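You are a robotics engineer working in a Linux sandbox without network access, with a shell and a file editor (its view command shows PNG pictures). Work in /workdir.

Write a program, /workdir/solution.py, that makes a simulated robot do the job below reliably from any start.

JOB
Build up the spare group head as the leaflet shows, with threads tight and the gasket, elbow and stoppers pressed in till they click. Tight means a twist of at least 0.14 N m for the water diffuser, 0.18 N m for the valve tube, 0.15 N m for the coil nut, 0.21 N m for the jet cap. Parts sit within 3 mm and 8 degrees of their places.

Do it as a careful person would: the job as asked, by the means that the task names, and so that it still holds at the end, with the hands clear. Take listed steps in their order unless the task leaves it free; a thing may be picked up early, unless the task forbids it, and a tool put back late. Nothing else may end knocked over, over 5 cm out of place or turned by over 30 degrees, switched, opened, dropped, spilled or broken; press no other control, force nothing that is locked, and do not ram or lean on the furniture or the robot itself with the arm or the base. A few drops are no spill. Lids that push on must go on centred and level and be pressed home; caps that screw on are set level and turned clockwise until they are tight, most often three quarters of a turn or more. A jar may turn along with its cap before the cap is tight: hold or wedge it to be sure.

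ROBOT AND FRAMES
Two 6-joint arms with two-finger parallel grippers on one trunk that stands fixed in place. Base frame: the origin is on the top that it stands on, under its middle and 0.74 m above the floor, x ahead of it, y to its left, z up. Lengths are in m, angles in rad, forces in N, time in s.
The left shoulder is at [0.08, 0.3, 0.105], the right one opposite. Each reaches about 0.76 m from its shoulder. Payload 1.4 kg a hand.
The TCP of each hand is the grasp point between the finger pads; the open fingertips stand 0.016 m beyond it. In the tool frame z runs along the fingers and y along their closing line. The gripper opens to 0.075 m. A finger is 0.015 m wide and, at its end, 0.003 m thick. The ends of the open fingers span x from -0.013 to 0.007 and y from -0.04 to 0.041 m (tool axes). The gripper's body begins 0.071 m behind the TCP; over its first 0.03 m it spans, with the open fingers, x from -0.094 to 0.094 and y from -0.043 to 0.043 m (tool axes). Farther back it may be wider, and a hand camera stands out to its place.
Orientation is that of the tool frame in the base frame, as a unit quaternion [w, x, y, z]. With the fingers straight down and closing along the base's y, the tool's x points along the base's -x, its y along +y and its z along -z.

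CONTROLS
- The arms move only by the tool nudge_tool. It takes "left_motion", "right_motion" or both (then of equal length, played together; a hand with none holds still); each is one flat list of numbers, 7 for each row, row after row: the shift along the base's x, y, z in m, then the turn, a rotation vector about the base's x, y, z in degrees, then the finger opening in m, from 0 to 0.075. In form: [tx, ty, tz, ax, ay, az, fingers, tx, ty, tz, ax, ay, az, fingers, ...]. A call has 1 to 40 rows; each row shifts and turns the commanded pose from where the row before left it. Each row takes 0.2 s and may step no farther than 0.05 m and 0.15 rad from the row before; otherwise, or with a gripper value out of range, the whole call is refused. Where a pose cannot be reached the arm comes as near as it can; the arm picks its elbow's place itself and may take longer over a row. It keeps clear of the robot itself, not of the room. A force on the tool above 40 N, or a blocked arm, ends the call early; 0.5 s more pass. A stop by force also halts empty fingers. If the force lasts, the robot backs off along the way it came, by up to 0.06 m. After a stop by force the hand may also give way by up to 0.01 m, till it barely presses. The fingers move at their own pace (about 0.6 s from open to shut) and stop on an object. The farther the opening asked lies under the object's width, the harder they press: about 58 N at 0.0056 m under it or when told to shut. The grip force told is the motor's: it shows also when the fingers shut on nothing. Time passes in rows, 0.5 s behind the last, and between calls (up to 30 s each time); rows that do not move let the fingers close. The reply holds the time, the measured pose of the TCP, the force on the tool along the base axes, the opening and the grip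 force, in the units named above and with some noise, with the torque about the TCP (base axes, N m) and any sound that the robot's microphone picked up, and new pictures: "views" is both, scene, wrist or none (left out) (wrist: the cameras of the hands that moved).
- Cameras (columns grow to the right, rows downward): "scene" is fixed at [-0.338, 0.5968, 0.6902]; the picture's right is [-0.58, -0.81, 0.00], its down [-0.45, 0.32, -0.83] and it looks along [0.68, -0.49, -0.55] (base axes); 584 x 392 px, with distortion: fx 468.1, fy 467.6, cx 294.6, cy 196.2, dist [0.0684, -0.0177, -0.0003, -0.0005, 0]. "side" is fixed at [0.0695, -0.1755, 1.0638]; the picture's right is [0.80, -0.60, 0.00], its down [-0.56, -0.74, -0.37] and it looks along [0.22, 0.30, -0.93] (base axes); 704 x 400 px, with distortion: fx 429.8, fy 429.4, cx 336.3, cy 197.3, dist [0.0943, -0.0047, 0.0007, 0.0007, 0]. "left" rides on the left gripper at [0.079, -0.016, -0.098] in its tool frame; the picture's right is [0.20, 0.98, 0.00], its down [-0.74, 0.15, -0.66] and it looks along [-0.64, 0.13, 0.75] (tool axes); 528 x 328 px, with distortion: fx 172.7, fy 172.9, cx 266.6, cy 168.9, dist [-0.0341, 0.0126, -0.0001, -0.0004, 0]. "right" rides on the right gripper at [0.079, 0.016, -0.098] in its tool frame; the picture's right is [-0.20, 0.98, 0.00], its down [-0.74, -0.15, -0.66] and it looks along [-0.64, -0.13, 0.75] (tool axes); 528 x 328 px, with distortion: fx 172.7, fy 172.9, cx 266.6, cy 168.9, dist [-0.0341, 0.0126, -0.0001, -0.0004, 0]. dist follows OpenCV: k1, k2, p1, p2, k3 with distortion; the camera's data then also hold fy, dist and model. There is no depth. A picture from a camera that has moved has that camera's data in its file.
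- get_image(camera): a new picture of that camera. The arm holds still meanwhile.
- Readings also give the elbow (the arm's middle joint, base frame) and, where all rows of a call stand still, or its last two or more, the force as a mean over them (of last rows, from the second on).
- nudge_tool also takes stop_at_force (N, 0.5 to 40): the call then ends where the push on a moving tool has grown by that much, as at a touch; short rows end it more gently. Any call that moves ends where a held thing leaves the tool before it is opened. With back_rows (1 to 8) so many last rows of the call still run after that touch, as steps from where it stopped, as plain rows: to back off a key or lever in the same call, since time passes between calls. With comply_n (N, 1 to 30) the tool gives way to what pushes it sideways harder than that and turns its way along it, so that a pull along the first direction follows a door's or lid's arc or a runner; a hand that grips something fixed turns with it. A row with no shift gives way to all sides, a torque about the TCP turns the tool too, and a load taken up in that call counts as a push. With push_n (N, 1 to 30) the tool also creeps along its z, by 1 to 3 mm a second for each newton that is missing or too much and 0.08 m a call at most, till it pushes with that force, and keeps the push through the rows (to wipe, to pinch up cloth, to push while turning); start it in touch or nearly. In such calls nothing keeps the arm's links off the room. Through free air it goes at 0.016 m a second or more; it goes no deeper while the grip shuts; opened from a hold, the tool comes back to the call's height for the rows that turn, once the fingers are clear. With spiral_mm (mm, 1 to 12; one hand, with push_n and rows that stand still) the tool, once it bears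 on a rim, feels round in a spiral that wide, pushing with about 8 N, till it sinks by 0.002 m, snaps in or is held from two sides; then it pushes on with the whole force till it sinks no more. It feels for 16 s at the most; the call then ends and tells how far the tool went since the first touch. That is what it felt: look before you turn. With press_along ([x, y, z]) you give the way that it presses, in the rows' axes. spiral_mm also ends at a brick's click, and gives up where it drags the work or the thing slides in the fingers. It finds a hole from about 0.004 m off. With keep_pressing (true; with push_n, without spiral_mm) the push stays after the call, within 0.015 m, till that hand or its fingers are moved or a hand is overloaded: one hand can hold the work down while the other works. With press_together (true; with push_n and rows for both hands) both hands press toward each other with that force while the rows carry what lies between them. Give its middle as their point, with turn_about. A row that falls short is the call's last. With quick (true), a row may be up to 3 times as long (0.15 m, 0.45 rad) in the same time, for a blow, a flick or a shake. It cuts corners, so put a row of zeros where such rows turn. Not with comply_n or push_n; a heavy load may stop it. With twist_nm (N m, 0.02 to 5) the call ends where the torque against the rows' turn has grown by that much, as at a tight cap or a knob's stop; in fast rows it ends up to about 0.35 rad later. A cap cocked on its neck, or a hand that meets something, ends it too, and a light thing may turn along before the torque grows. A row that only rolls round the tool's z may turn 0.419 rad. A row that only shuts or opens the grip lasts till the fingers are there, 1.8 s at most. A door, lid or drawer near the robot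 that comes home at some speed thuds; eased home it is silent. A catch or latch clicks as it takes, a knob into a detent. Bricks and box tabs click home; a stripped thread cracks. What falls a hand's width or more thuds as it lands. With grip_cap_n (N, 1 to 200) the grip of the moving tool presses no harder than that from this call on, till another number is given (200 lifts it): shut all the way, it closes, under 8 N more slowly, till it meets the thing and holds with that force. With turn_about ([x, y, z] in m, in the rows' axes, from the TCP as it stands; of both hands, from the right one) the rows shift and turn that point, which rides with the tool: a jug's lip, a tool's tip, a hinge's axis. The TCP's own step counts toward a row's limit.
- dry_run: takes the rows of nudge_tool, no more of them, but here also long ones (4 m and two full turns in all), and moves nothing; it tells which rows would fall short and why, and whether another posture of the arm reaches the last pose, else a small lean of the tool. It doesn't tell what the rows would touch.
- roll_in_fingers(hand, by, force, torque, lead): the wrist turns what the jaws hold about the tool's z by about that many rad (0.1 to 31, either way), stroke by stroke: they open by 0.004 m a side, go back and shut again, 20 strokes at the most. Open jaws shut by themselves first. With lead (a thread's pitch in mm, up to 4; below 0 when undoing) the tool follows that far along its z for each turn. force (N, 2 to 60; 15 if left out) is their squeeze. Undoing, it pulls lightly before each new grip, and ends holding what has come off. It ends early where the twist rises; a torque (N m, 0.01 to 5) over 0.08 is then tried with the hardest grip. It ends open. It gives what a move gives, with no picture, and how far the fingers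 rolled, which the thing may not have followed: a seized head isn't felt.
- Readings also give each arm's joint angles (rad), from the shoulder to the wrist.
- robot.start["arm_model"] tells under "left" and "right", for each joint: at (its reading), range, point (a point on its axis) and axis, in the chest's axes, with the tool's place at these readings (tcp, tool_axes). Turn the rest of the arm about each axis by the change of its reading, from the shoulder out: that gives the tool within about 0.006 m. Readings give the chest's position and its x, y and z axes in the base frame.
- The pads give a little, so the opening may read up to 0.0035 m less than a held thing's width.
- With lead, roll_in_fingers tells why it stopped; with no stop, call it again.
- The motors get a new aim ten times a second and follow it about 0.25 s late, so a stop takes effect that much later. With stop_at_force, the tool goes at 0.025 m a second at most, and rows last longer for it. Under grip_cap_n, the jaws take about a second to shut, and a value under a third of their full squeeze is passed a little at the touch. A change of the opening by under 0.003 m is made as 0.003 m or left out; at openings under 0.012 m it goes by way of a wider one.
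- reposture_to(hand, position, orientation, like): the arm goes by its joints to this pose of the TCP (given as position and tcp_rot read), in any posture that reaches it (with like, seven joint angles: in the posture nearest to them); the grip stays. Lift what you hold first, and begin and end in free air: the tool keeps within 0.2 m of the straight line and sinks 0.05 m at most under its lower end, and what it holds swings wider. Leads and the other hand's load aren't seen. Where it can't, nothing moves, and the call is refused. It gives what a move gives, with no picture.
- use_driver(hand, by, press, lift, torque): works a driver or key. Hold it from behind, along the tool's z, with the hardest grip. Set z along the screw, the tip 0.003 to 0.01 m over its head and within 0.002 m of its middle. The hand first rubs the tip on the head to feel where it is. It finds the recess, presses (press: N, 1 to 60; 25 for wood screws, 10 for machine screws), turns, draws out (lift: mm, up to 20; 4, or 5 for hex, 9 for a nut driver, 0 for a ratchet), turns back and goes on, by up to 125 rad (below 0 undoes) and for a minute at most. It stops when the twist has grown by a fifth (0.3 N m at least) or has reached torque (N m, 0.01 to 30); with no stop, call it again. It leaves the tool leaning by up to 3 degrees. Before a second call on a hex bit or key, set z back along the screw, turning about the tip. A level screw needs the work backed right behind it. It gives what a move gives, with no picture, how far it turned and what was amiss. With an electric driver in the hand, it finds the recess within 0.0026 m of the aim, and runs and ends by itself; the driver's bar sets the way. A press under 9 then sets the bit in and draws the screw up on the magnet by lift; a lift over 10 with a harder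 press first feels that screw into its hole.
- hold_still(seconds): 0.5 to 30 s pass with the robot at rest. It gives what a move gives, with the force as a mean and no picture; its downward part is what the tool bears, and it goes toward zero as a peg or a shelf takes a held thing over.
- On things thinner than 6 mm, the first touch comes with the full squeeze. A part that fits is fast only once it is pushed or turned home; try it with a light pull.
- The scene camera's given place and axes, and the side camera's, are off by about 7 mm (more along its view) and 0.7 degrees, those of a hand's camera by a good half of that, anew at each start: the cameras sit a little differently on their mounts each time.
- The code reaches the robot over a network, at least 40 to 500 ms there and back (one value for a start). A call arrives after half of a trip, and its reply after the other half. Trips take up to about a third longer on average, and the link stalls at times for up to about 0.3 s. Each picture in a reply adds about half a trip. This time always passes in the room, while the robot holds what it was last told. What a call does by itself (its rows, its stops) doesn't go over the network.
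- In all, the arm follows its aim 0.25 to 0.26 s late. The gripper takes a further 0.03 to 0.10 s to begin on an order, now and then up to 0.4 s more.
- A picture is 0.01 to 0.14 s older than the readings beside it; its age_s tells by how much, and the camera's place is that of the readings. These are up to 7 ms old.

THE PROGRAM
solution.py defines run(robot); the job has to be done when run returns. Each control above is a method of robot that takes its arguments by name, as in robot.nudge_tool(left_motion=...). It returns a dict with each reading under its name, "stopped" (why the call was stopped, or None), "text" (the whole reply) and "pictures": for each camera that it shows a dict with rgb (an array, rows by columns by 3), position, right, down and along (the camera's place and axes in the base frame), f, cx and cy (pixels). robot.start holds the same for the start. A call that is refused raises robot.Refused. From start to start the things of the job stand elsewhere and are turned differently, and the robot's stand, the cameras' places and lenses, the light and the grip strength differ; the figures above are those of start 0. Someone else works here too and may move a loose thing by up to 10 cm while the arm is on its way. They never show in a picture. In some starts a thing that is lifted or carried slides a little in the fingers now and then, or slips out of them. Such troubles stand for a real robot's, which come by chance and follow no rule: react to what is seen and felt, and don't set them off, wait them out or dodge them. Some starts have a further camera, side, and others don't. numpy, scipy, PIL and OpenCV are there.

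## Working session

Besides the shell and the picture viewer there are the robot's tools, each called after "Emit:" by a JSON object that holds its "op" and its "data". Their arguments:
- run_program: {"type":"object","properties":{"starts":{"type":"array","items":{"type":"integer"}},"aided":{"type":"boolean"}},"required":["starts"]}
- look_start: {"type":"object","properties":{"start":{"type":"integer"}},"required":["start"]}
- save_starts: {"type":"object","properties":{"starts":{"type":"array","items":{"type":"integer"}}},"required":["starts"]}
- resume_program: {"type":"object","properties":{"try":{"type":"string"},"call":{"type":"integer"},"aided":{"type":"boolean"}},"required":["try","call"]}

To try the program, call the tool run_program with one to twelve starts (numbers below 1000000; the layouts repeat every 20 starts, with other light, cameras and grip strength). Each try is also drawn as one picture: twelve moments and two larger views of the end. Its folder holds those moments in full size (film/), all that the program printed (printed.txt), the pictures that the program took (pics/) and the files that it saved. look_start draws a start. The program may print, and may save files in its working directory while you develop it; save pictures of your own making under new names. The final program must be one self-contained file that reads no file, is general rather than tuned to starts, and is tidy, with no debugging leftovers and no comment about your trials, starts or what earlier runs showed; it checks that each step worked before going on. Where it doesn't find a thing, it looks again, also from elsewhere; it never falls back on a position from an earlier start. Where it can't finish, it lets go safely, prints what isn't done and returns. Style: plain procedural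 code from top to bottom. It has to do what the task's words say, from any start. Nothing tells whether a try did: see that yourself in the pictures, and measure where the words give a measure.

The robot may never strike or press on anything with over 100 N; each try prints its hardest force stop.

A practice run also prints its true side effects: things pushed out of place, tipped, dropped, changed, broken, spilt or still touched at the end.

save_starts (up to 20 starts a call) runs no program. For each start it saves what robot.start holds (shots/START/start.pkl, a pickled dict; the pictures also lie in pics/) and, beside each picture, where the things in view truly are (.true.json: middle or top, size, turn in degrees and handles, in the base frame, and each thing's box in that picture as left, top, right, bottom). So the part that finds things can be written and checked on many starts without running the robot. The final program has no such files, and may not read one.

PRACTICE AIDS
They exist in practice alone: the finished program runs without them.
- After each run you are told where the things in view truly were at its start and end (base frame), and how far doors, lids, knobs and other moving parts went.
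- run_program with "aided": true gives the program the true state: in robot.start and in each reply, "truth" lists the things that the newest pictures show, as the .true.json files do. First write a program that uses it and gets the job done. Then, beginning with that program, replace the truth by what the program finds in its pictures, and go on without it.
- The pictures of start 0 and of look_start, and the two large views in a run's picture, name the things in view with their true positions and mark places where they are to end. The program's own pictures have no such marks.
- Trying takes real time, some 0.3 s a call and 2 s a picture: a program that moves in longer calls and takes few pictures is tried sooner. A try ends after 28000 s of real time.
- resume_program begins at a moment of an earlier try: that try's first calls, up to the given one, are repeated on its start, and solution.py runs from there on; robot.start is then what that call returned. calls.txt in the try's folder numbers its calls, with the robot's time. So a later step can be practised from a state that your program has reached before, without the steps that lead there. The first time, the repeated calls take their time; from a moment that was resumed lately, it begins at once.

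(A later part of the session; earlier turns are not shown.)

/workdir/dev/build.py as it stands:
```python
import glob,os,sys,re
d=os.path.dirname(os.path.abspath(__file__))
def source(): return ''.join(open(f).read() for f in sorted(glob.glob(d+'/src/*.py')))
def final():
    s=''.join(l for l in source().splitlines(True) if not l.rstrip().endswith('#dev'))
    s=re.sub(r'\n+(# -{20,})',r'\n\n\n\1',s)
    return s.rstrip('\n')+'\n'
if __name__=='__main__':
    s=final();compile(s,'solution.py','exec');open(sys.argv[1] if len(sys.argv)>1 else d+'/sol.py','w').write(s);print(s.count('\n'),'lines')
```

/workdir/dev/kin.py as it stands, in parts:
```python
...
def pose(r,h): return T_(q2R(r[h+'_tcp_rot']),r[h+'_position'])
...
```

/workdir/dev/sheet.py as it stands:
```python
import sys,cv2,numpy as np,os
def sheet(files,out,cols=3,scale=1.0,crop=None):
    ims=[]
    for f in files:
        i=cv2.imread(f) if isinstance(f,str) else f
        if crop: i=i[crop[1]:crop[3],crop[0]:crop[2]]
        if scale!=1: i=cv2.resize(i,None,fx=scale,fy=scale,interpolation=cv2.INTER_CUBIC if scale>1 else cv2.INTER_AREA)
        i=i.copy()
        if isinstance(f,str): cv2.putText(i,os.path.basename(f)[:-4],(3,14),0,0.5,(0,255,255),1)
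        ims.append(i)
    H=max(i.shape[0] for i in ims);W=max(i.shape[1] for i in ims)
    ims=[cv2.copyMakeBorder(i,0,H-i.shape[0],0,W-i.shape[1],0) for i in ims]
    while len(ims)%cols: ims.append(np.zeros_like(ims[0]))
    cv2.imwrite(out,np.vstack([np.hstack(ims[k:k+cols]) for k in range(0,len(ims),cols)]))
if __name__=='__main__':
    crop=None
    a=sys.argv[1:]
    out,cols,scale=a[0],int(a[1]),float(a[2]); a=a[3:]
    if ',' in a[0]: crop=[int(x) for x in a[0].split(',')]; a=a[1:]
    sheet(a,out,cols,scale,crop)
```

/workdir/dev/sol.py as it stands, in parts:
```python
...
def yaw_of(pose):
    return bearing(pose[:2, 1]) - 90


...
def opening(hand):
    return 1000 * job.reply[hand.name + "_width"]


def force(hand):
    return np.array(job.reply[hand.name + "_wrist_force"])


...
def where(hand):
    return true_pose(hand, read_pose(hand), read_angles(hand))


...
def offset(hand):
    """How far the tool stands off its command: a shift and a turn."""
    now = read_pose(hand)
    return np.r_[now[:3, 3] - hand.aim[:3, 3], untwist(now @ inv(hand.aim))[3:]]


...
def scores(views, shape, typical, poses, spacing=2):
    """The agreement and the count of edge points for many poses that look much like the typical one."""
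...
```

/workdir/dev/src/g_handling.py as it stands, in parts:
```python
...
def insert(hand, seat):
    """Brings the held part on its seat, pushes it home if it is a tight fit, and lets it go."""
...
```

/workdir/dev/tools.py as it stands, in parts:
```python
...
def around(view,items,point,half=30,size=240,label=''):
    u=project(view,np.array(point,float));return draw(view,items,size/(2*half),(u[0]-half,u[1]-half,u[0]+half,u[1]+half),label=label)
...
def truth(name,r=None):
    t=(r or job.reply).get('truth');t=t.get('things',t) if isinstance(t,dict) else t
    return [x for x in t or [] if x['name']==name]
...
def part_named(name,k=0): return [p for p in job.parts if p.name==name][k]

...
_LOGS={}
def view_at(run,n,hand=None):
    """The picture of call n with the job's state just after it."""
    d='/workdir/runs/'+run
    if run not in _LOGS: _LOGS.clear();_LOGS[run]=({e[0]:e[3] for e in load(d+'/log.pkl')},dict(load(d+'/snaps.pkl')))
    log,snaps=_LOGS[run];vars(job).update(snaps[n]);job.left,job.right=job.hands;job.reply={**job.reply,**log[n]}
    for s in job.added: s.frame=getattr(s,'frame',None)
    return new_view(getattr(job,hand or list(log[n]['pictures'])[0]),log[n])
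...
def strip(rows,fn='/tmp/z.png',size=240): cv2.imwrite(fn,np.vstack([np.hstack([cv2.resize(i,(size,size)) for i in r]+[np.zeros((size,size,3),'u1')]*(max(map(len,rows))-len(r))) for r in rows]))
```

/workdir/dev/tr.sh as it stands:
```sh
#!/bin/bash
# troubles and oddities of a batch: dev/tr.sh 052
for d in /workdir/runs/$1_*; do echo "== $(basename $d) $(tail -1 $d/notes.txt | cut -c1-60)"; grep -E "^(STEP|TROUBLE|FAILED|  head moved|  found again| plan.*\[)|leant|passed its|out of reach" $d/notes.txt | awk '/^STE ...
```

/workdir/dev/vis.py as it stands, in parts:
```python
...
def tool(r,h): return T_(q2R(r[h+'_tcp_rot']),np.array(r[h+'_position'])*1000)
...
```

```bash
cd /workdir; dev/tr.sh 053 | cut -c1-200
```

```text
== 053_start61 END 757 1695.3 []
jet strainer: TROUBLE 177 the jet strainer is not where it was <106.8 -401.2 z0-22 y-117 t0>
jet cap: TROUBLE 264 stopped in row 6 (right hand): the held thing left the tool; the commanded pose is now the measured one <169.4 -222.3 z6-32 y-76 t0>
== 053_start65 END 872 1582.5 []
solenoid coil:  plan 602 left cost 13.3 lean 10 [175.01 100.02  -0.79]
== 053_start66 END 890 1600.1 ['red stopper']
solenoid coil:  plan 546 left cost 18.0 lean 20 [ 175.06 -125.04   -0.8 ]
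solenoid coil: TROUBLE 553 stopped in row 6 (left hand): the held thing left the tool; the commanded pose is now the measured one <115.3 179.3 z6-42 y-104 t0>
solenoid coil:  plan 559 left cost 19.3 lean 25 [224.92 -99.92  -1.51]
solenoid coil: TROUBLE 569 stopped in row 6 (left hand): the held thing left the tool; the commanded pose is now the measured one <120.1 173.8 z6-42 y-103 t0>
solenoid coil:  plan 575 left cost 20.0 lean 20 [ 200.06 -124.91   -0.57]
red stopper: TROUBLE 850 the red stopper did not go home <109.6 -31.4 z38-58 y51 t0>
red stopper: TROUBLE 856 the red stopper did not go home <109.6 -31.4 z38-58 y51 t0>
red stopper: TROUBLE 861 the red stopper did not go home <109.6 -31.4 z38-58 y51 t0>
red stopper: TROUBLE 866 the red stopper did not go home <109.6 -31.4 z38-58 y51 t0>
red stopper: TROUBLE 871 the red stopper did not go home <109.6 -31.4 z38-58 y51 t0>
red stopper: TROUBLE 876 the red stopper did not go home <109.6 -31.4 z38-58 y51 t0>
red stopper: TROUBLE 881 the red stopper did not go home <109.6 -31.4 z38-58 y51 t0>
red stopper: TROUBLE 886 the red stopper did not go home <109.6 -31.4 z38-58 y51 t0>
== 053_start67 END 784 1589.2 []
coil washer: TROUBLE 555 the coil washer has tipped in the fingers <7.6 -0.0 z100-103 y57 t3>
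== 053_start68 END 901 1684.8 []
valve seal: TROUBLE 343 there is no clear way for the right arm <-267.9 21.4 z18-21 y-23 t0>
valve plunger: TROUBLE 414 the valve plunger is not where it was <-380.4 107.1 z0-28 y37 t0>
red stopper:   head moved [-1.59  3.67 -1.5 ]
== 053_start69 END 1000 1939.4 ['red stopper', 'red stopper']
solenoid coil:  plan 537 left cost 10.5 lean 0 [225.03 225.04   0.81]
red stopper: TROUBLE 811 the red stopper did not go home <116.4 20.4 z42-63 y-112 t90>
red stopper: TROUBLE 816 the red stopper has fallen off <116.4 20.4 z42-63 y-112 t90>
red stopper: TROUBLE 822 neither arm can bring the red stopper to the head <116.4 20.4 z42-63 y-112 t90>
red stopper:  plan 871 right cost 40.1 lean 90 [284.78   2.1    8.88]
red stopper: TROUBLE 967 the red stopper did not go home <187.3 15.1 z0-20 y-43 t0>
red stopper: TROUBLE 972 the red stopper has fallen off <187.3 15.1 z0-20 y-43 t0>
red stopper: TROUBLE 981 neither arm can bring the red stopper to the head <187.3 15.1 z0-20 y-43 t0>
red stopper: TROUBLE 990 neither arm can bring the red stopper to the head <187.3 15.1 z0-20 y-43 t0>
red stopper: TROUBLE 996 neither arm can bring the red stopper to the head <187.3 15.1 z0-20 y-43 t0>
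== 053_start70 END 751 1515.5 []
red stopper: TROUBLE 674 the red stopper is not where it was <-247.2 -338.2 z0-20 y2 t0>
== 053_start71 END 714 1221.1 []
valve plunger: TROUBLE 361 the valve plunger is not where it was <114.5 240.3 z6-34 y-38 t0>
```

```bash
cd /workdir/runs; awk "/STEP red/{f=1;print;next} /^STEP/{f=0} f" 053_start66/notes.txt | grep -vE "  low [0-9]|^   obs|^    end" | cut -c1-200 | head -110
```

```text
STEP red stopper 789 clock 1356.8 02:05:58
 plan 789 right cost 14.9 lean 20 direct
  pick m0.64 n51 err [-90.   88.3   5.7] yaw 28 tilt 0.0/0
  gripped 795 15.1 57.9 [-0.3 -0.4 -0.3]
  low m0.48 n29 err [-90.7  88.3   5.8] yaw 28 tilt 0.0/0
  held [ 0. -2.]:0.44 m0.43 n29 err [-90.4  87.5  34.6] yaw 28 tilt 0.3/0
  held [ 0. -2.]:0.49 m0.47 n29 err [ 21.7 520.2  59.7] yaw -116 tilt 0.3/0
  held [-0.5 -0. ]:0.46 m0.44 n27 err [ 19.2 518.2  48.6] yaw -116 tilt 0.7/0
  over 804 <-51.1 -457.4 z0-20 y-43 t0>
  held up 807 [0.8 0.  4.8] lag 6.8 <-51.1 -457.4 z0-20 y-43 t0>
  held up 808 [1.9 0.2 5.3] lag 7.3 <-51.1 -457.4 z0-20 y-43 t0>
  held up 809 [1.8 0.3 5.3] lag 7.3 <-51.1 -457.4 z0-20 y-43 t0>
  held up 810 [1.7 0.5 5.3] lag 7.3 <-51.1 -457.4 z0-20 y-43 t0>
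  push 811 [ 0.1 -0.5  4.2] [-1.  -0.7  3.6] <-51.1 -457.4 z0-20 y-43 t0>
  push 812 [ 0.3 -0.2  4. ] [-0.3  0.3  5.1] <-51.1 -457.4 z0-20 y-43 t0>
  push 813 [ 0.6 -0.2  3.8] [-0.7  0.5  7.5] <-51.1 -457.4 z0-20 y-43 t0>
  push 814 [0.1 0.2 3.5] [-0.8  0.2  8.7] <-51.1 -457.4 z0-20 y-43 t0>
  push 815 [ 0.2 -0.   3.2] [-1.   0.1 10. ] <-51.1 -457.4 z0-20 y-43 t0>
  push 816 [ 0.  -0.3  3.1] [-2.1  1.8 12.1] <-51.1 -457.4 z0-20 y-43 t0>
  push 817 [-0.2 -0.2  2.7] [-3.7  0.6 11.3] <-51.1 -457.4 z0-20 y-43 t0>
  push 818 [-0.5 -0.   2. ] [-4.6  0.2 13.9] <-51.1 -457.4 z0-20 y-43 t0>
  push 819 [-0.6  0.2  1.6] [-4.5 -1.9 14.9] <-51.1 -457.4 z0-20 y-43 t0>
  #820 nudge_tool: heard: snap
  push 820 [-0.5 -0.1  0.7] [-5.2  0.6 17.1] <-51.1 -457.4 z0-20 y-43 t0>
  open 822 8.1 <-51.1 -457.4 z0-20 y-43 t0>
DONE red stopper <-51.1 -457.4 z0-20 y-43 t0>
STEP red stopper 822 clock 1424.8 02:08:31
 plan 822 right cost 27.2 lean 40 direct
  pick m0.49 n73 err [-1.3 -1.6  0.2] yaw 28 tilt 0.1/0
  gripped 828 15.3 57.9 [ 0.4  0.1 -0.1]
  low m0.31 n56 err [-1.2 -1.4  0.1] yaw 28 tilt 0.0/0
  held [0. 0.]:0.45 m0.45 n56 err [-0.6 -1.3 -0.1] yaw 28 tilt 0.2/0
  held [0. 0.]:0.44 m0.44 n56 err [-4.8  6.1  2.2] yaw 29 tilt 0.2/1
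  held [0. 0.]:0.39 m0.39 n55 err [-5.7  5.8  0.9] yaw 29 tilt 0.7/1
  over 836 <107.4 -31.9 z46-66 y52 t1>
  held up 839 [ 1.1 -0.6  4. ] lag 6.0 <108.6 -31.2 z41-61 y52 t0>
  held up 841 [0.5 0.6 1.5] lag 7.5 <109.6 -31.4 z38-58 y52 t0>
  push 842 [-0.1 -0.1  0.8] [-1.9 -3.1  3.5] <109.6 -31.4 z38-58 y52 t1>
  push 843 [ 0.5 -0.4  0.6] [-3.4 -3.8  4.8] <109.6 -31.4 z38-58 y51 t0>
  push 844 [-0.   0.1  0.5] [-2.8 -4.   9.1] <109.6 -31.4 z38-58 y51 t0>
  push 845 [ 0.2 -0.1  0.1] [-4.9 -4.7 11.4] <109.6 -31.4 z38-58 y51 t0>
  push 846 [-0.   0.3 -0.1] [-5.2 -5.6 12.8] <109.6 -31.4 z38-58 y51 t0>
  push 847 [ 0.5  0.  -0.7] [-6.8 -7.9 13.5] <109.6 -31.4 z38-58 y51 t0>
  push 848 [ 0.6  0.1 -0.9] [-7.6 -8.9 17.2] <109.6 -31.4 z38-58 y51 t0>
  open 850 8.0 <109.6 -31.4 z38-58 y51 t0>
TROUBLE 850 the red stopper did not go home <109.6 -31.4 z38-58 y51 t0>
  hue [0.]
  inspect [0. 0. 0. 0. 0. 0. 0. 0. 0. 0. 0. 0.] <109.6 -31.4 z38-58 y51 t0>
  hue [0.78]
  insp 0 m0.54 n0 err [-6.2  3.7 -1. ] yaw 30 tilt 0.0/0
  insp 0 m0.54 n0 err [-6.2  3.7 -1. ] yaw 30 tilt 0.0/0
  inspect [0.41 0.5  0.54 0.48 0.44 0.38 0.32 0.28 0.24 0.2  0.17 0.16] <109.6 -31.4 z38-58 y51 t0>
  elsewhere 0.81 []
TROUBLE 856 the red stopper did not go home <109.6 -31.4 z38-58 y51 t0>
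  hue [0.]
  inspect [0. 0. 0. 0. 0. 0. 0. 0. 0. 0. 0. 0.] <109.6 -31.4 z38-58 y51 t0>
  hue [0.74]
  insp 0 m0.54 n0 err [-6.1  3.7 -1. ] yaw 30 tilt 0.0/0
  insp 0 m0.54 n0 err [-6.1  3.7 -1. ] yaw 30 tilt 0.0/0
  inspect [0.39 0.48 0.54 0.47 0.43 0.35 0.29 0.24 0.2  0.17 0.15 0.14] <109.6 -31.4 z38-58 y51 t0>
  elsewhere 0.79 []
TROUBLE 861 the red stopper did not go home <109.6 -31.4 z38-58 y51 t0>
  hue [0.]
  inspect [0. 0. 0. 0. 0. 0. 0. 0. 0. 0. 0. 0.] <109.6 -31.4 z38-58 y51 t0>
  hue [0.75]
  insp 0 m0.55 n0 err [-6.1  3.7 -1. ] yaw 30 tilt 0.0/0
  insp 0 m0.55 n0 err [-6.1  3.7 -1. ] yaw 30 tilt 0.0/0
  inspect [0.37 0.48 0.55 0.5  0.45 0.4  0.33 0.26 0.22 0.19 0.17 0.16] <109.6 -31.4 z38-58 y51 t0>
  elsewhere 0.81 []
TROUBLE 866 the red stopper did not go home <109.6 -31.4 z38-58 y51 t0>
  hue [0.]
  inspect [0. 0. 0. 0. 0. 0. 0. 0. 0. 0. 0. 0.] <109.6 -31.4 z38-58 y51 t0>
  hue [0.77]
  insp 0 m0.54 n0 err [-6.   3.7 -1. ] yaw 30 tilt 0.0/0
  insp 0 m0.54 n0 err [-6.   3.7 -1. ] yaw 30 tilt 0.0/0
  inspect [0.36 0.46 0.54 0.5  0.46 0.39 0.32 0.25 0.21 0.18 0.15 0.14] <109.6 -31.4 z38-58 y51 t0>
  elsewhere 0.81 []
TROUBLE 871 the red stopper did not go home <109.6 -31.4 z38-58 y51 t0>
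  hue [0.]
  inspect [0. 0. 0. 0. 0. 0. 0. 0. 0. 0. 0. 0.] <109.6 -31.4 z38-58 y51 t0>
  hue [0.8]
  insp 0 m0.55 n0 err [-6.   3.7 -1. ] yaw 30 tilt 0.0/0
  insp 0 m0.55 n0 err [-6.   3.7 -1. ] yaw 30 tilt 0.0/0
  inspect [0.37 0.47 0.55 0.51 0.46 0.39 0.31 0.25 0.21 0.19 0.16 0.15] <109.6 -31.4 z38-58 y51 t0>
  elsewhere 0.82 []
TROUBLE 876 the red stopper did not go home <109.6 -31.4 z38-58 y51 t0>
  hue [0.]
  inspect [0. 0. 0. 0. 0. 0. 0. 0. 0. 0. 0. 0.] <109.6 -31.4 z38-58 y51 t0>
  hue [0.78]
  insp 0 m0.54 n0 err [-6.   3.7 -1. ] yaw 30 tilt 0.0/0
  insp 0 m0.54 n0 err [-6.   3.7 -1. ] yaw 30 tilt 0.0/0
  inspect [0.38 0.47 0.54 0.51 0.47 0.4  0.34 0.27 0.21 0.17 0.14 0.13] <109.6 -31.4 z38-58 y51 t0>
  elsewhere 0.82 []
TROUBLE 881 the red stopper did not go home <109.6 -31.4 z38-58 y51 t0>
  hue [0.]
  inspect [0. 0. 0. 0. 0. 0. 0. 0. 0. 0. 0. 0.] <109.6 -31.4 z38-58 y51 t0>
  hue [0.76]
  insp 0 m0.55 n0 err [-6.   3.8 -1. ] yaw 30 tilt 0.0/0
  insp 0 m0.55 n0 err [-6.   3.8 -1. ] yaw 30 tilt 0.0/0
  inspect [0.38 0.48 0.55 0.49 0.44 0.37 0.31 0.25 0.2  0.16 0.12 0.13] <109.6 -31.4 z38-58 y51 t0>
  elsewhere 0.82 []
TROUBLE 886 the red stopper did not go home <109.6 -31.4 z38-58 y51 t0>
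END 890 1600.1 ['red stopper']
```

```bash
cd /workdir/runs; awk "/STEP red/{f=1;print;next} /^STEP/{f=0} f" 053_start69/notes.txt | grep -vE "  low [0-9]|^   obs|^    end|  hue|  insp" | cut -c1-170 | head -150
```

```text
STEP red stopper 755 clock 1224.9 02:03:56
 plan 755 left cost 11.4 lean 25 direct
  pick m0.52 n67 err [-9.2 -7.2  1.4] yaw 108 tilt 0.1/0
  gripped 766 15.8 49.7 [ 0.1 -0.2 -0.5]
  low m0.10 n41 err [-11.   -6.3  -0.5] yaw 110 tilt 0.1/0
  shut [5.5 0. ]:0.30 m0.08 n41 err [-11.   -6.3  -1.1] yaw 110 tilt 0.2/1
  held [0.5 0. ]:0.30 m0.30 n35 err [ -9.1 -11.4  -1.1] yaw 110 tilt 0.2/1
  held [-1. -0.]:0.21 m0.19 n35 err [ 9.9 -7.7 -4.1] yaw 110 tilt 0.4/1
  held [0. 0.]:0.26 m0.26 n35 err [10.5 -9.  -4.2] yaw 110 tilt 0.4/1
  over 774 <104.1 34.7 z51-71 y-72 t1>
  held up 777 [1.2 0.1 3.3] lag 5.3 <105.0 34.2 z44-64 y-72 t1>
  push 778 [ 0.1 -0.   3.1] [-1.3  0.2  7.4] <105.0 34.2 z44-64 y-72 t1>
  push 779 [0.1 0.2 2.8] [-4.2  0.6 11.5] <105.0 34.2 z44-64 y-72 t1>
  push 780 [-0.3 -0.6  2.8] [-4.   1.9 12. ] <105.0 34.2 z44-64 y-72 t1>
  push 781 [-0.1 -0.3  2.6] [-5.1  1.9 16.3] <105.0 34.2 z44-64 y-72 t1>
  push 782 [ 0.3 -0.   2.3] [-5.5  1.8 19. ] <105.0 34.2 z44-64 y-72 t1>
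  push 783 [0.2 0.2 1.7] [-7.9  1.7 21.8] <105.9 33.8 z44-64 y-72 t1>
  push 784 [-0.2  0.3 -0.7] [-8.2  2.4 22.1] <105.0 34.2 z44-64 y-72 t1>
  push 785 [-0.1  0.3 -1. ] [-9.6  3.  28.5] <105.9 33.8 z44-64 y-72 t1>
  push 786 [-0.1  0.  -1.2] [-10.7   3.6  30.1] <105.9 33.8 z44-64 y-72 t1>
  push 787 [-0.  -0.2 -1.6] [-12.7   4.2  34.4] <105.9 33.8 z44-64 y-72 t1>
  open 789 8.0 <115.0 22.2 z42-63 y-125 t90>
  push 796 [ 1.4 -0.1 12.3] [-0.8 -0.6 -0.2] <115.0 22.2 z42-63 y-125 t90>
  push 797 [-0.7 -0.7  7.1] [ 1.3 -0.6  1.2] <115.0 22.2 z42-63 y-125 t90>
  push 798 [-0.1  0.3  2.5] [ 1.8 -1.2  1.6] <115.0 22.2 z42-63 y-125 t90>
  push 799 [-0.9  0.4 -3.5] [-1.3  0.1 -0.4] <115.0 22.2 z42-63 y-125 t90>
  push 800 [-0.5  0.4 -7.4] [-0.7 -0.1  0.6] <115.0 22.2 z42-63 y-125 t90>
  push 806 [-0.8 -0.5  7.3] [-1.5  1.1 -0.5] <115.0 22.2 z42-63 y-125 t90>
  push 807 [1.4 0.3 4. ] [ 0.6 -0.8  0.9] <115.0 22.2 z42-63 y-125 t90>
  push 808 [-0.4  0.8 -1.6] [-0.3 -0.4 -0.4] <115.0 22.2 z42-63 y-123 t89>
  push 809 [ 0.3  0.6 -4.7] [-0.3  0.   0.6] <116.4 20.4 z42-62 y-116 t90>
  push 810 [ -0.3   0.  -10.1] [-1.9  0.7  2. ] <116.4 20.4 z42-63 y-112 t90>
TROUBLE 811 the red stopper did not go home <116.4 20.4 z42-63 y-112 t90>
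  elsewhere 0.06 [(array([416., 126.,   8.]), np.float64(0.59))]
TROUBLE 816 the red stopper has fallen off <116.4 20.4 z42-63 y-112 t90>
  candidate [400. 158.  20.] 0.58 <116.4 20.4 z42-63 y-112 t90>
  found red stopper [400. 158.  10.] tilt 180 merit 0.58
TROUBLE 822 neither arm can bring the red stopper to the head <116.4 20.4 z42-63 y-112 t90>
  candidate [410. 125.   8.] 0.22 <116.4 20.4 z42-63 y-112 t90>
  candidate [439. 170.  -0.] 0.17 <116.4 20.4 z42-63 y-112 t90>
  candidate [422. 173.   0.] 0.15 <116.4 20.4 z42-63 y-112 t90>
  candidate [408. 138.   8.] 0.22 <116.4 20.4 z42-63 y-112 t90>
  candidate [405. 135.   9.] 0.21 <116.4 20.4 z42-63 y-112 t90>
  candidate [422. 121.  20.] 0.17 <116.4 20.4 z42-63 y-112 t90>
  candidate [ 360. -324.    9.] 0.40 <116.4 20.4 z42-63 y-112 t90>
  candidate [ 357. -321.    9.] 0.41 <116.4 20.4 z42-63 y-112 t90>
  candidate [ 360. -324.    9.] 0.38 <116.4 20.4 z42-63 y-112 t90>
  found red stopper [ 356. -311.    9.] tilt 90 merit 0.41
 plan 871 right cost 40.1 lean 90 [284.78   2.1    8.88]
  pick m0.32 n62 err [ -19.1 -500.3  -43.5] yaw 179 tilt 90.0/90
  feel -1.9 m0.41 n70 err [ -19.8 -502.4  -45.3] yaw 179 tilt 90.0/90
  gripped 891 17.3 50.4 [-0.4 -1.4 -1.9]
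  low m0.23 n36 err [ -19.6 -502.3  -45.2] yaw 179 tilt 90.0/90
  held [ 0. -2.]:0.21 m0.21 n36 err [ -22.4 -501.4  -16.7] yaw 179 tilt 89.7/90
  held [0.5 0. ]:0.22 m0.22 n31 err [ -97.1 -192.2   -7.4] yaw -80 tilt 90.8/90
  open 902 20.0 <116.4 20.4 z42-63 y-112 t90>
  candidate [268.  -1.  -0.] 0.89 <116.4 20.4 z42-63 y-112 t90>
  found red stopper [268.  -1.  10.] tilt 0 merit 0.89
 plan 907 left cost 7.7 lean 5 direct
  pick m0.60 n53 err [-108.2 -192.1  -42.6] yaw 88 tilt 0.0/90
  gripped 917 15.8 50.1 [ 0.8 -0.9 -1.4]
  low m0.43 n31 err [-108.2 -191.7  -42.8] yaw 88 tilt 0.2/90
  held [0.5 0. ]:0.40 m0.40 n31 err [-107.6 -191.5  -14.3] yaw 88 tilt 0.1/90
  held [ 2. -0.]:0.25 m0.15 n31 err [-6.9  0.4 18.2] yaw 30 tilt 0.3/90
  held [ 0.  -3.5]:0.34 m0.20 n30 err [-9.5  0.2  5.4] yaw 29 tilt 0.2/90
  over 925 <116.9 19.1 z42-63 y-110 t90>
  held up 927 [0.6 0.6 9.2] lag 7.1 <117.3 20.0 z42-63 y-110 t90>
  held up 929 [-0.6  0.5  3.4] lag 5.3 <187.3 15.1 z0-20 y-43 t0>
  push 930 [0.3 0.4 3. ] [ 0.  -0.3  7.9] <187.3 15.1 z0-20 y-43 t0>
  push 931 [0.2 0.  2.7] [-0.3 -0.1  9.7] <187.3 15.1 z0-20 y-43 t0>
  push 932 [0.7 1.  2.7] [-2.1  0.2 10.9] <187.3 15.1 z0-20 y-43 t0>
  push 933 [0.3 0.6 2.5] [-1.7  0.  15.3] <187.3 15.1 z0-20 y-43 t0>
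  push 934 [0.4 0.5 2.5] [-2.7  0.9 16.6] <187.3 15.1 z0-20 y-43 t0>
  push 935 [0.5 0.7 2.3] [-2.2  0.4 20.2] <187.3 15.1 z0-20 y-43 t0>
  push 936 [0.4 0.7 2.1] [-3.4  0.3 23.9] <187.3 15.1 z0-20 y-43 t0>
  push 937 [ 0.   1.2 -0.4] [-3.9 -1.2 24.9] <187.3 15.1 z0-20 y-43 t0>
  push 938 [-0.4  1.3 -1.6] [-6.   0.5 27.4] <187.3 15.1 z0-20 y-43 t0>
  push 939 [-1.6  1.6 -2.8] [-4.8  0.7 30.7] <187.3 15.1 z0-20 y-43 t0>
  push 940 [-1.6  1.8 -3.1] [-6.6 -0.2 32.1] <187.3 15.1 z0-20 y-43 t0>
  push 941 [-1.5  1.8 -3.3] [-7.2 -0.4 35.5] <187.3 15.1 z0-20 y-43 t0>
  open 943 8.0 <187.3 15.1 z0-20 y-43 t0>
  push 950 [ 0.7 -0.7  9.2] [ 1.2 -0.4  0.4] <187.3 15.1 z0-20 y-43 t0>
  push 951 [-0.1 -0.6  5.1] [-0.2  0.   0.5] <187.3 15.1 z0-20 y-43 t0>
  push 952 [ 0.1 -0.7 -0.7] [0.1 0.  0.3] <187.3 15.1 z0-20 y-43 t0>
  push 953 [-1.3  0.6 -6.4] [ 0.1 -0.5  0.8] <187.3 15.1 z0-20 y-43 t0>
  push 954 [  0.6  -0.1 -11.3] [-1.  -0.1  0.3] <187.3 15.1 z0-20 y-43 t0>
  push 962 [-0.5  1.1 10.3] [-2.2 -0.6 -1.4] <187.3 15.1 z0-20 y-43 t0>
  push 963 [ 0.7 -0.3  6.2] [-0.9  0.2 -0.7] <187.3 15.1 z0-20 y-43 t0>
  push 964 [-0.5 -0.1  1. ] [ 0.5 -0.1 -0.6] <187.3 15.1 z0-20 y-43 t0>
  push 965 [ 0.2 -0.1 -4.1] [ 0.1 -0.4 -0.8] <187.3 15.1 z0-20 y-43 t0>
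  push 966 [ 0.1 -0.5 -9.8] [-0.6 -0.7  0. ] <187.3 15.1 z0-20 y-43 t0>
TROUBLE 967 the red stopper did not go home <187.3 15.1 z0-20 y-43 t0>
  elsewhere 0.02 [(array([317., 176.,   9.]), np.float64(0.72))]
TROUBLE 972 the red stopper has fallen off <187.3 15.1 z0-20 y-43 t0>
  candidate [318. 160.  17.] 0.52 <187.3 15.1 z0-20 y-43 t0>
  candidate [313. 160.  17.] 0.50 <187.3 15.1 z0-20 y-43 t0>
  candidate [447. 207.  -1.] 0.56 <187.3 15.1 z0-20 y-43 t0>
  found red stopper [447. 207.   9.] tilt 0 merit 0.56
TROUBLE 981 neither arm can bring the red stopper to the head <187.3 15.1 z0-20 y-43 t0>
  candidate [318. 159.  17.] 0.54 <187.3 15.1 z0-20 y-43 t0>
  candidate [448. 207.  -1.] 0.74 <187.3 15.1 z0-20 y-43 t0>
  found red stopper [448. 207.   9.] tilt 0 merit 0.74
TROUBLE 990 neither arm can bring the red stopper to the head <187.3 15.1 z0-20 y-43 t0>
  candidate [448. 206.  -1.] 0.76 <187.3 15.1 z0-20 y-43 t0>
  found red stopper [448. 206.   9.] tilt 0 merit 0.76
TROUBLE 996 neither arm can bring the red stopper to the head <187.3 15.1 z0-20 y-43 t0>
END 1000 1939.4 ['red stopper', 'red stopper']
```

View /workdir/runs/053_start69/film.png

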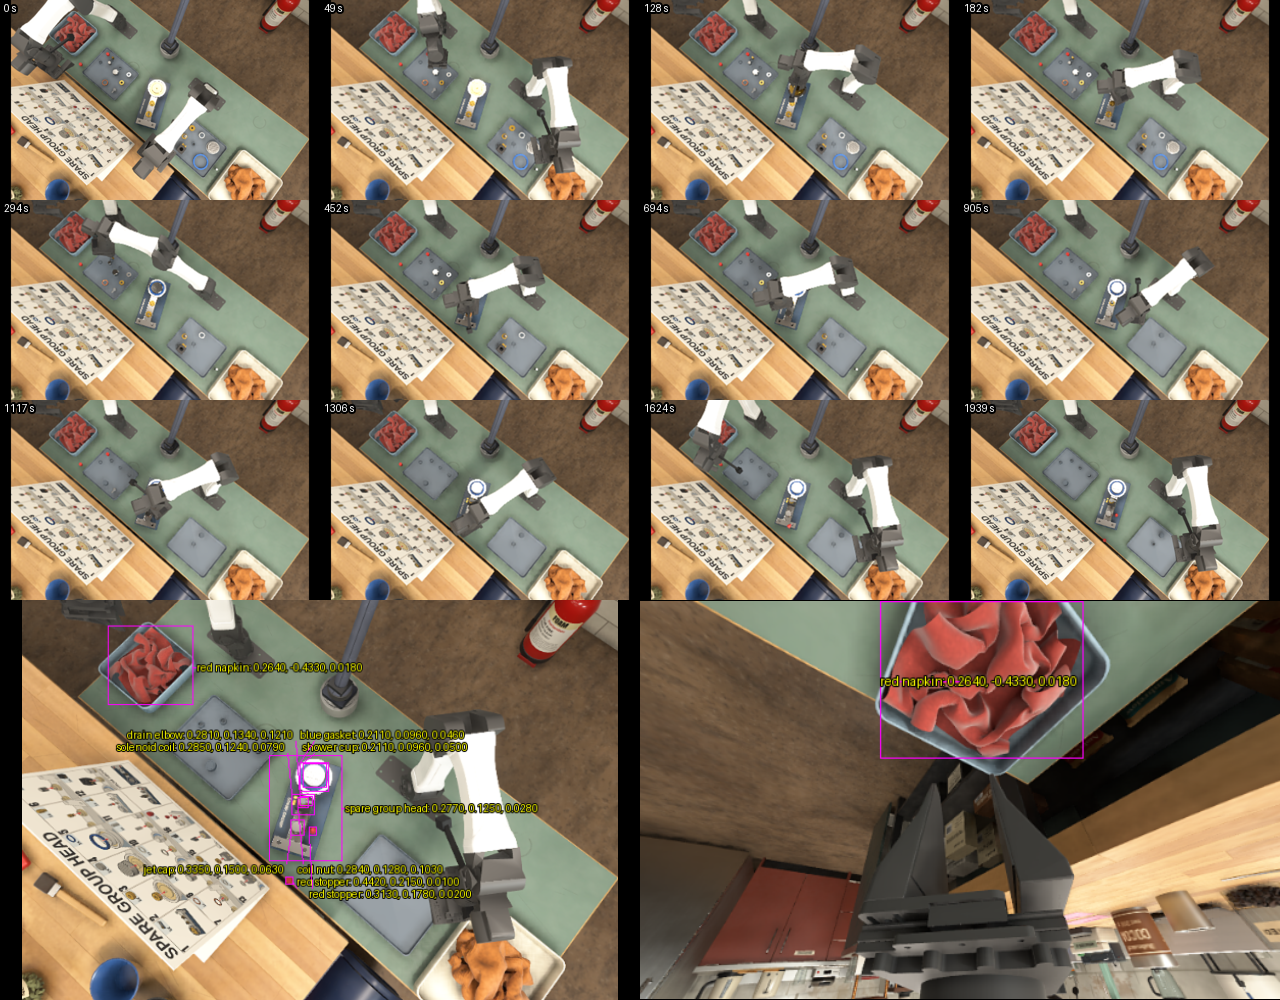

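```bash
cd /workdir/runs; ls 053_start69/dbg*; awk "/STEP red/{f=1;print;next} /^STEP/{f=0} f" 053_start69/notes.txt | head -22 | cut -c1-170; python -c "
import cv2,glob
im=cv2.imread(sorted(glob.glob('053_start69/dbg_1000*'))[-1]);print(im.shape);cv2.imwrite('/tmp/z.png',im[:260*3])"
```

```text
053_start69/dbg_095_water_diffuser.png
053_start69/dbg_1000_end.png
053_start69/dbg_122_shower_cup.png
053_start69/dbg_158_blue_gasket.png
053_start69/dbg_190_flow_jet.png
053_start69/dbg_219_jet_strainer.png
053_start69/dbg_275_copper_ring.png
053_start69/dbg_380_jet_cap.png
053_start69/dbg_440_valve_seal.png
053_start69/dbg_470_valve_plunger.png
053_start69/dbg_537_valve_tube.png
053_start69/dbg_593_solenoid_coil.png
053_start69/dbg_626_coil_washer.png
053_start69/dbg_720_coil_nut.png
053_start69/dbg_755_drain_elbow.png
STEP red stopper 755 clock 1224.9 02:03:56
 plan 755 left cost 11.4 lean 25 direct
   obs right tray m0.74 n162 [-2.1 -0.9  2.8 -0.3 -0.4  0.6] chi 10
  pick m0.52 n67 err [-9.2 -7.2  1.4] yaw 108 tilt 0.1/0
  gripped 766 15.8 49.7 [ 0.1 -0.2 -0.5]
  low m0.10 n41 err [-11.   -6.3  -0.5] yaw 110 tilt 0.1/0
  shut [5.5 0. ]:0.30 m0.08 n41 err [-11.   -6.3  -1.1] yaw 110 tilt 0.2/1
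  held [0.5 0. ]:0.30 m0.30 n35 err [ -9.1 -11.4  -1.1] yaw 110 tilt 0.2/1
  held [-1. -0.]:0.21 m0.19 n35 err [ 9.9 -7.7 -4.1] yaw 110 tilt 0.4/1
   obs head m0.38 n358 [-1.4  1.4 -0.9  0.6  0.4  0.1] chi 4
  held [0. 0.]:0.26 m0.26 n35 err [10.5 -9.  -4.2] yaw 110 tilt 0.4/1
   obs head m0.38 n364 [-0.2  0.3 -0.8  0.5 -0.1  0.2] chi 2
   obs head m0.36 n359 [ 0.8 -3.4 -0.4  0.3  0.   1.5] chi 2
  over 774 <104.1 34.7 z51-71 y-72 t1>
  low 775 [ 0.4 -0.6 12.2] lag 3.2 [-0.9 -0.5  0.4] <105.0 34.2 z49-70 y-72 t1>
  low 776 [ 0.8 -0.   7.7] lag 2.7 [-0.1  0.5  0.5] <105.0 34.2 z45-66 y-72 t1>
  low 777 [1.2 0.1 6.3] lag 5.3 [-0.4  0.1  1.5] <105.0 34.2 z44-64 y-72 t1>
  held up 777 [1.2 0.1 3.3] lag 5.3 <105.0 34.2 z44-64 y-72 t1>
  push 778 [ 0.1 -0.   3.1] [-1.3  0.2  7.4] <105.0 34.2 z44-64 y-72 t1>
  push 779 [0.1 0.2 2.8] [-4.2  0.6 11.5] <105.0 34.2 z44-64 y-72 t1>
  push 780 [-0.3 -0.6  2.8] [-4.   1.9 12. ] <105.0 34.2 z44-64 y-72 t1>
  push 781 [-0.1 -0.3  2.6] [-5.1  1.9 16.3] <105.0 34.2 z44-64 y-72 t1>
(777, 2072, 3)
```

View /tmp/z.png

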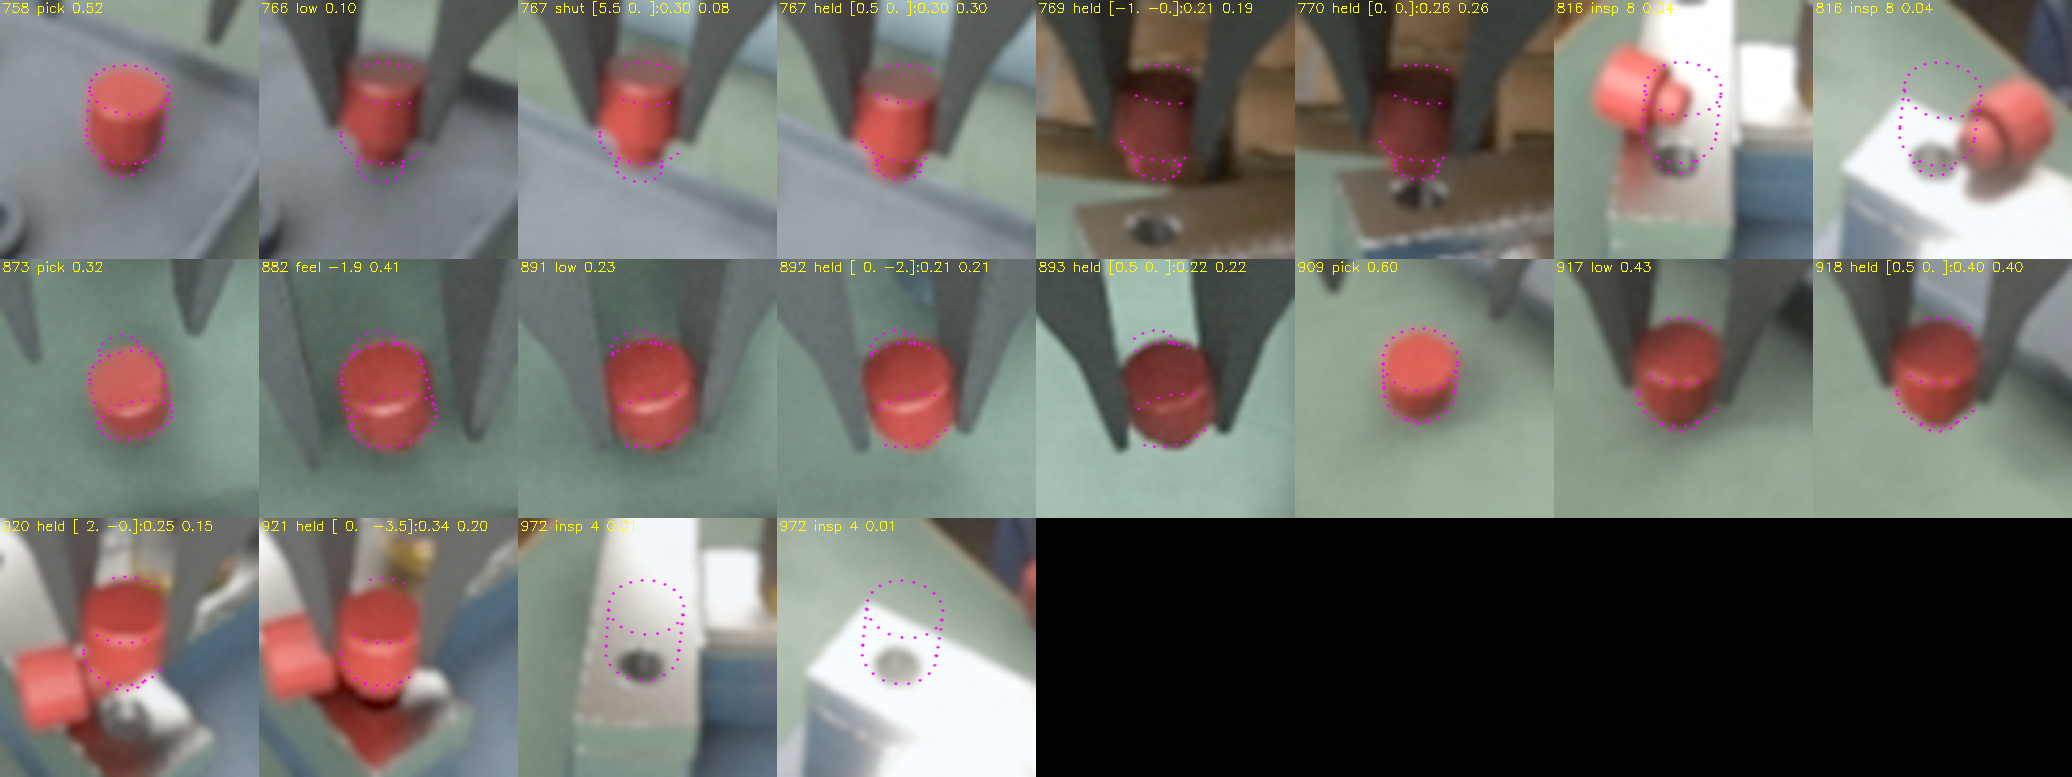

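```bash
cd /workdir; cat > /tmp/a.py <<'E'
import sys; sys.path.insert(0,'/workdir/dev')
from tools import *
import tools
run='053_start69'
v0=view_at(run,758);p=part_named('red stopper');P=p.pose.copy();print('pose',P[:3,3],'cam',v0.camera[:3,3],'tool',v0.tool[:3,3])
log,snaps=tools._LOGS[run]
for n in range(757,771):
    vars(job).update(snaps[n]);job.left,job.right=job.hands;job.reply={**job.reply,**log[n]};h=job.left
    print(n,where(h)[:3,3],offset(h)[:3],force(h),opening(h),[(t['centre'],t['foot_top_z'],t['tilt']) for t in truth('red stopper',log[n])])
v=view_at(run,766);rows=[]
print('cam',v.camera[:3,3])
ahead=at(yaw=yaw_of(v.tool))[:3,0];print(ahead)
for dz in range(-3,8):
    t,c=scores([v],SHAPES['red stopper'],P,[at(*(a*ahead+[0,0,dz]))@P for a in range(-6,9)]);print(dz,(t/(c+10)).round(2))
rows=[[around(v0,[(SHAPES['red stopper'],P)],P[:3,3]+[0,0,10],30,400),around(v,[(SHAPES['red stopper'],P)],P[:3,3]+[0,0,10],30,400)]]
strip(rows,size=400)
E
python /tmp/a.py
```

```text
pose [ 225.83 -231.16    7.42] cam [ 166.67 -119.15  122.87] tool [ 224.63 -226.1    59.87]
757 [ 223.02 -228.23   68.29] [-0.7  -1.56  3.82] [-1.2  3.2 -0.9] 29.1 [([0.235, -0.224, 0.016], [0.006, 0.026], 0)]
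758 [ 224.63 -226.1    59.87] [-1.52 -1.21  1.12] [-1.   0.3  0.6] 29.1 [([0.235, -0.224, 0.016], [0.006, 0.026], 0)]
759 [ 223.4  -226.35   40.2 ] [-2.53 -0.42 -3.62] [ 1.5 -3.4  1.2] 29.1 [([0.235, -0.224, 0.016], [0.006, 0.026], 0)]
760 [ 226.08 -228.37   49.29] [-0.84 -1.54  0.64] [-1.8  3.1 -0.1] 29.1 [([0.235, -0.224, 0.016], [0.006, 0.026], 0)]
761 [ 225.07 -225.49   42.53] [-0.25  0.15 -1.79] [-0.4  4.1 -0.1] 29.1 [([0.235, -0.224, 0.016], [0.006, 0.026], 0)]
762 [ 224.96 -226.22   31.33] [-0.3  -0.6  -0.99] [ 0.9 -0.2  1. ] 29.1 [([0.235, -0.224, 0.016], [0.006, 0.026], 0)]
763 [ 224.95 -227.07   34.54] [ 0.24 -0.45  0.57] [-0.3  0.9 -0.4] 29.1 [([0.235, -0.224, 0.016], [0.006, 0.026], 0)]
764 [ 224.62 -227.75   34.24] [ 0.47 -1.01  1.83] [ 0.4 -0.2  0.2] 29.1 [([0.235, -0.224, 0.016], [0.006, 0.026], 0)]
765 [ 224.46 -226.2    29.42] [ 0.51 -0.07 -1.71] [-0.9 -0.6  0.2] 29.1 [([0.235, -0.224, 0.016], [0.006, 0.026], 0)]
766 [ 224.52 -227.35   32.5 ] [ 0.61 -1.17  1.39] [0.2 1.5 0.9] 15.8 [([0.237, -0.225, 0.018], [0.008, 0.028], 0)]
767 [ 224.57 -227.23   63.83] [ 0.53 -0.93  1.14] [-0.1  0.4  0.3] 15.6 [([0.237, -0.225, 0.05], [0.04, 0.06], 1)]
768 [358.16 190.46  85.37] [-0.29 -2.28  0.46] [0.9 0.8 0.4] 15.6 [([0.358, 0.197, 0.075], [0.065, 0.085], 1)]
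769 [359.07 192.21  84.51] [-1.01 -1.62 -1.51] [-0.1 -0.2 -0.4] 15.6 [([0.358, 0.199, 0.073], [0.063, 0.083], 1)]
770 [359.14 192.14  74.99] [-0.46 -1.4   0.98] [ 0.7 -0.9  0.3] 15.6 [([0.358, 0.2, 0.064], [0.054, 0.074], 1)]
cam [ 165.92 -120.41   94.93]
[ 0.34 -0.94  0.  ]
-3 [0.02 0.04 0.08 0.12 0.11 0.09 0.08 0.07 0.07 0.09 0.09 0.09 0.09 0.12 0.15]
-2 [0.06 0.09 0.11 0.09 0.07 0.06 0.06 0.08 0.09 0.09 0.09 0.11 0.15 0.19 0.24]
-1 [0.11 0.08 0.07 0.06 0.05 0.07 0.09 0.09 0.09 0.11 0.14 0.2  0.25 0.29 0.3 ]
0 [0.06 0.06 0.05 0.04 0.07 0.1  0.1  0.1  0.14 0.19 0.25 0.32 0.34 0.3  0.21]
1 [0.04 0.04 0.06 0.07 0.11 0.11 0.14 0.18 0.23 0.3  0.37 0.36 0.27 0.16 0.07]
2 [0.03 0.07 0.1  0.11 0.13 0.17 0.2  0.27 0.35 0.38 0.33 0.22 0.11 0.04 0.01]
3 [ 0.08  0.1   0.12  0.16  0.18  0.24  0.3   0.37  0.36  0.28  0.16  0.07  0.02  0.01 -0.  ]
4 [ 0.11  0.15  0.16  0.2   0.26  0.34  0.37  0.33  0.22  0.11  0.04  0.01  0.01  0.   -0.01]
5 [ 0.14  0.16  0.19  0.29  0.36  0.34  0.26  0.15  0.07  0.02  0.02  0.    0.   -0.   -0.02]
6 [0.14 0.21 0.3  0.33 0.28 0.19 0.1  0.04 0.02 0.02 0.02 0.01 0.01 0.   0.01]
7 [0.25 0.29 0.28 0.21 0.12 0.06 0.03 0.02 0.03 0.02 0.03 0.03 0.04 0.03 0.02]
```

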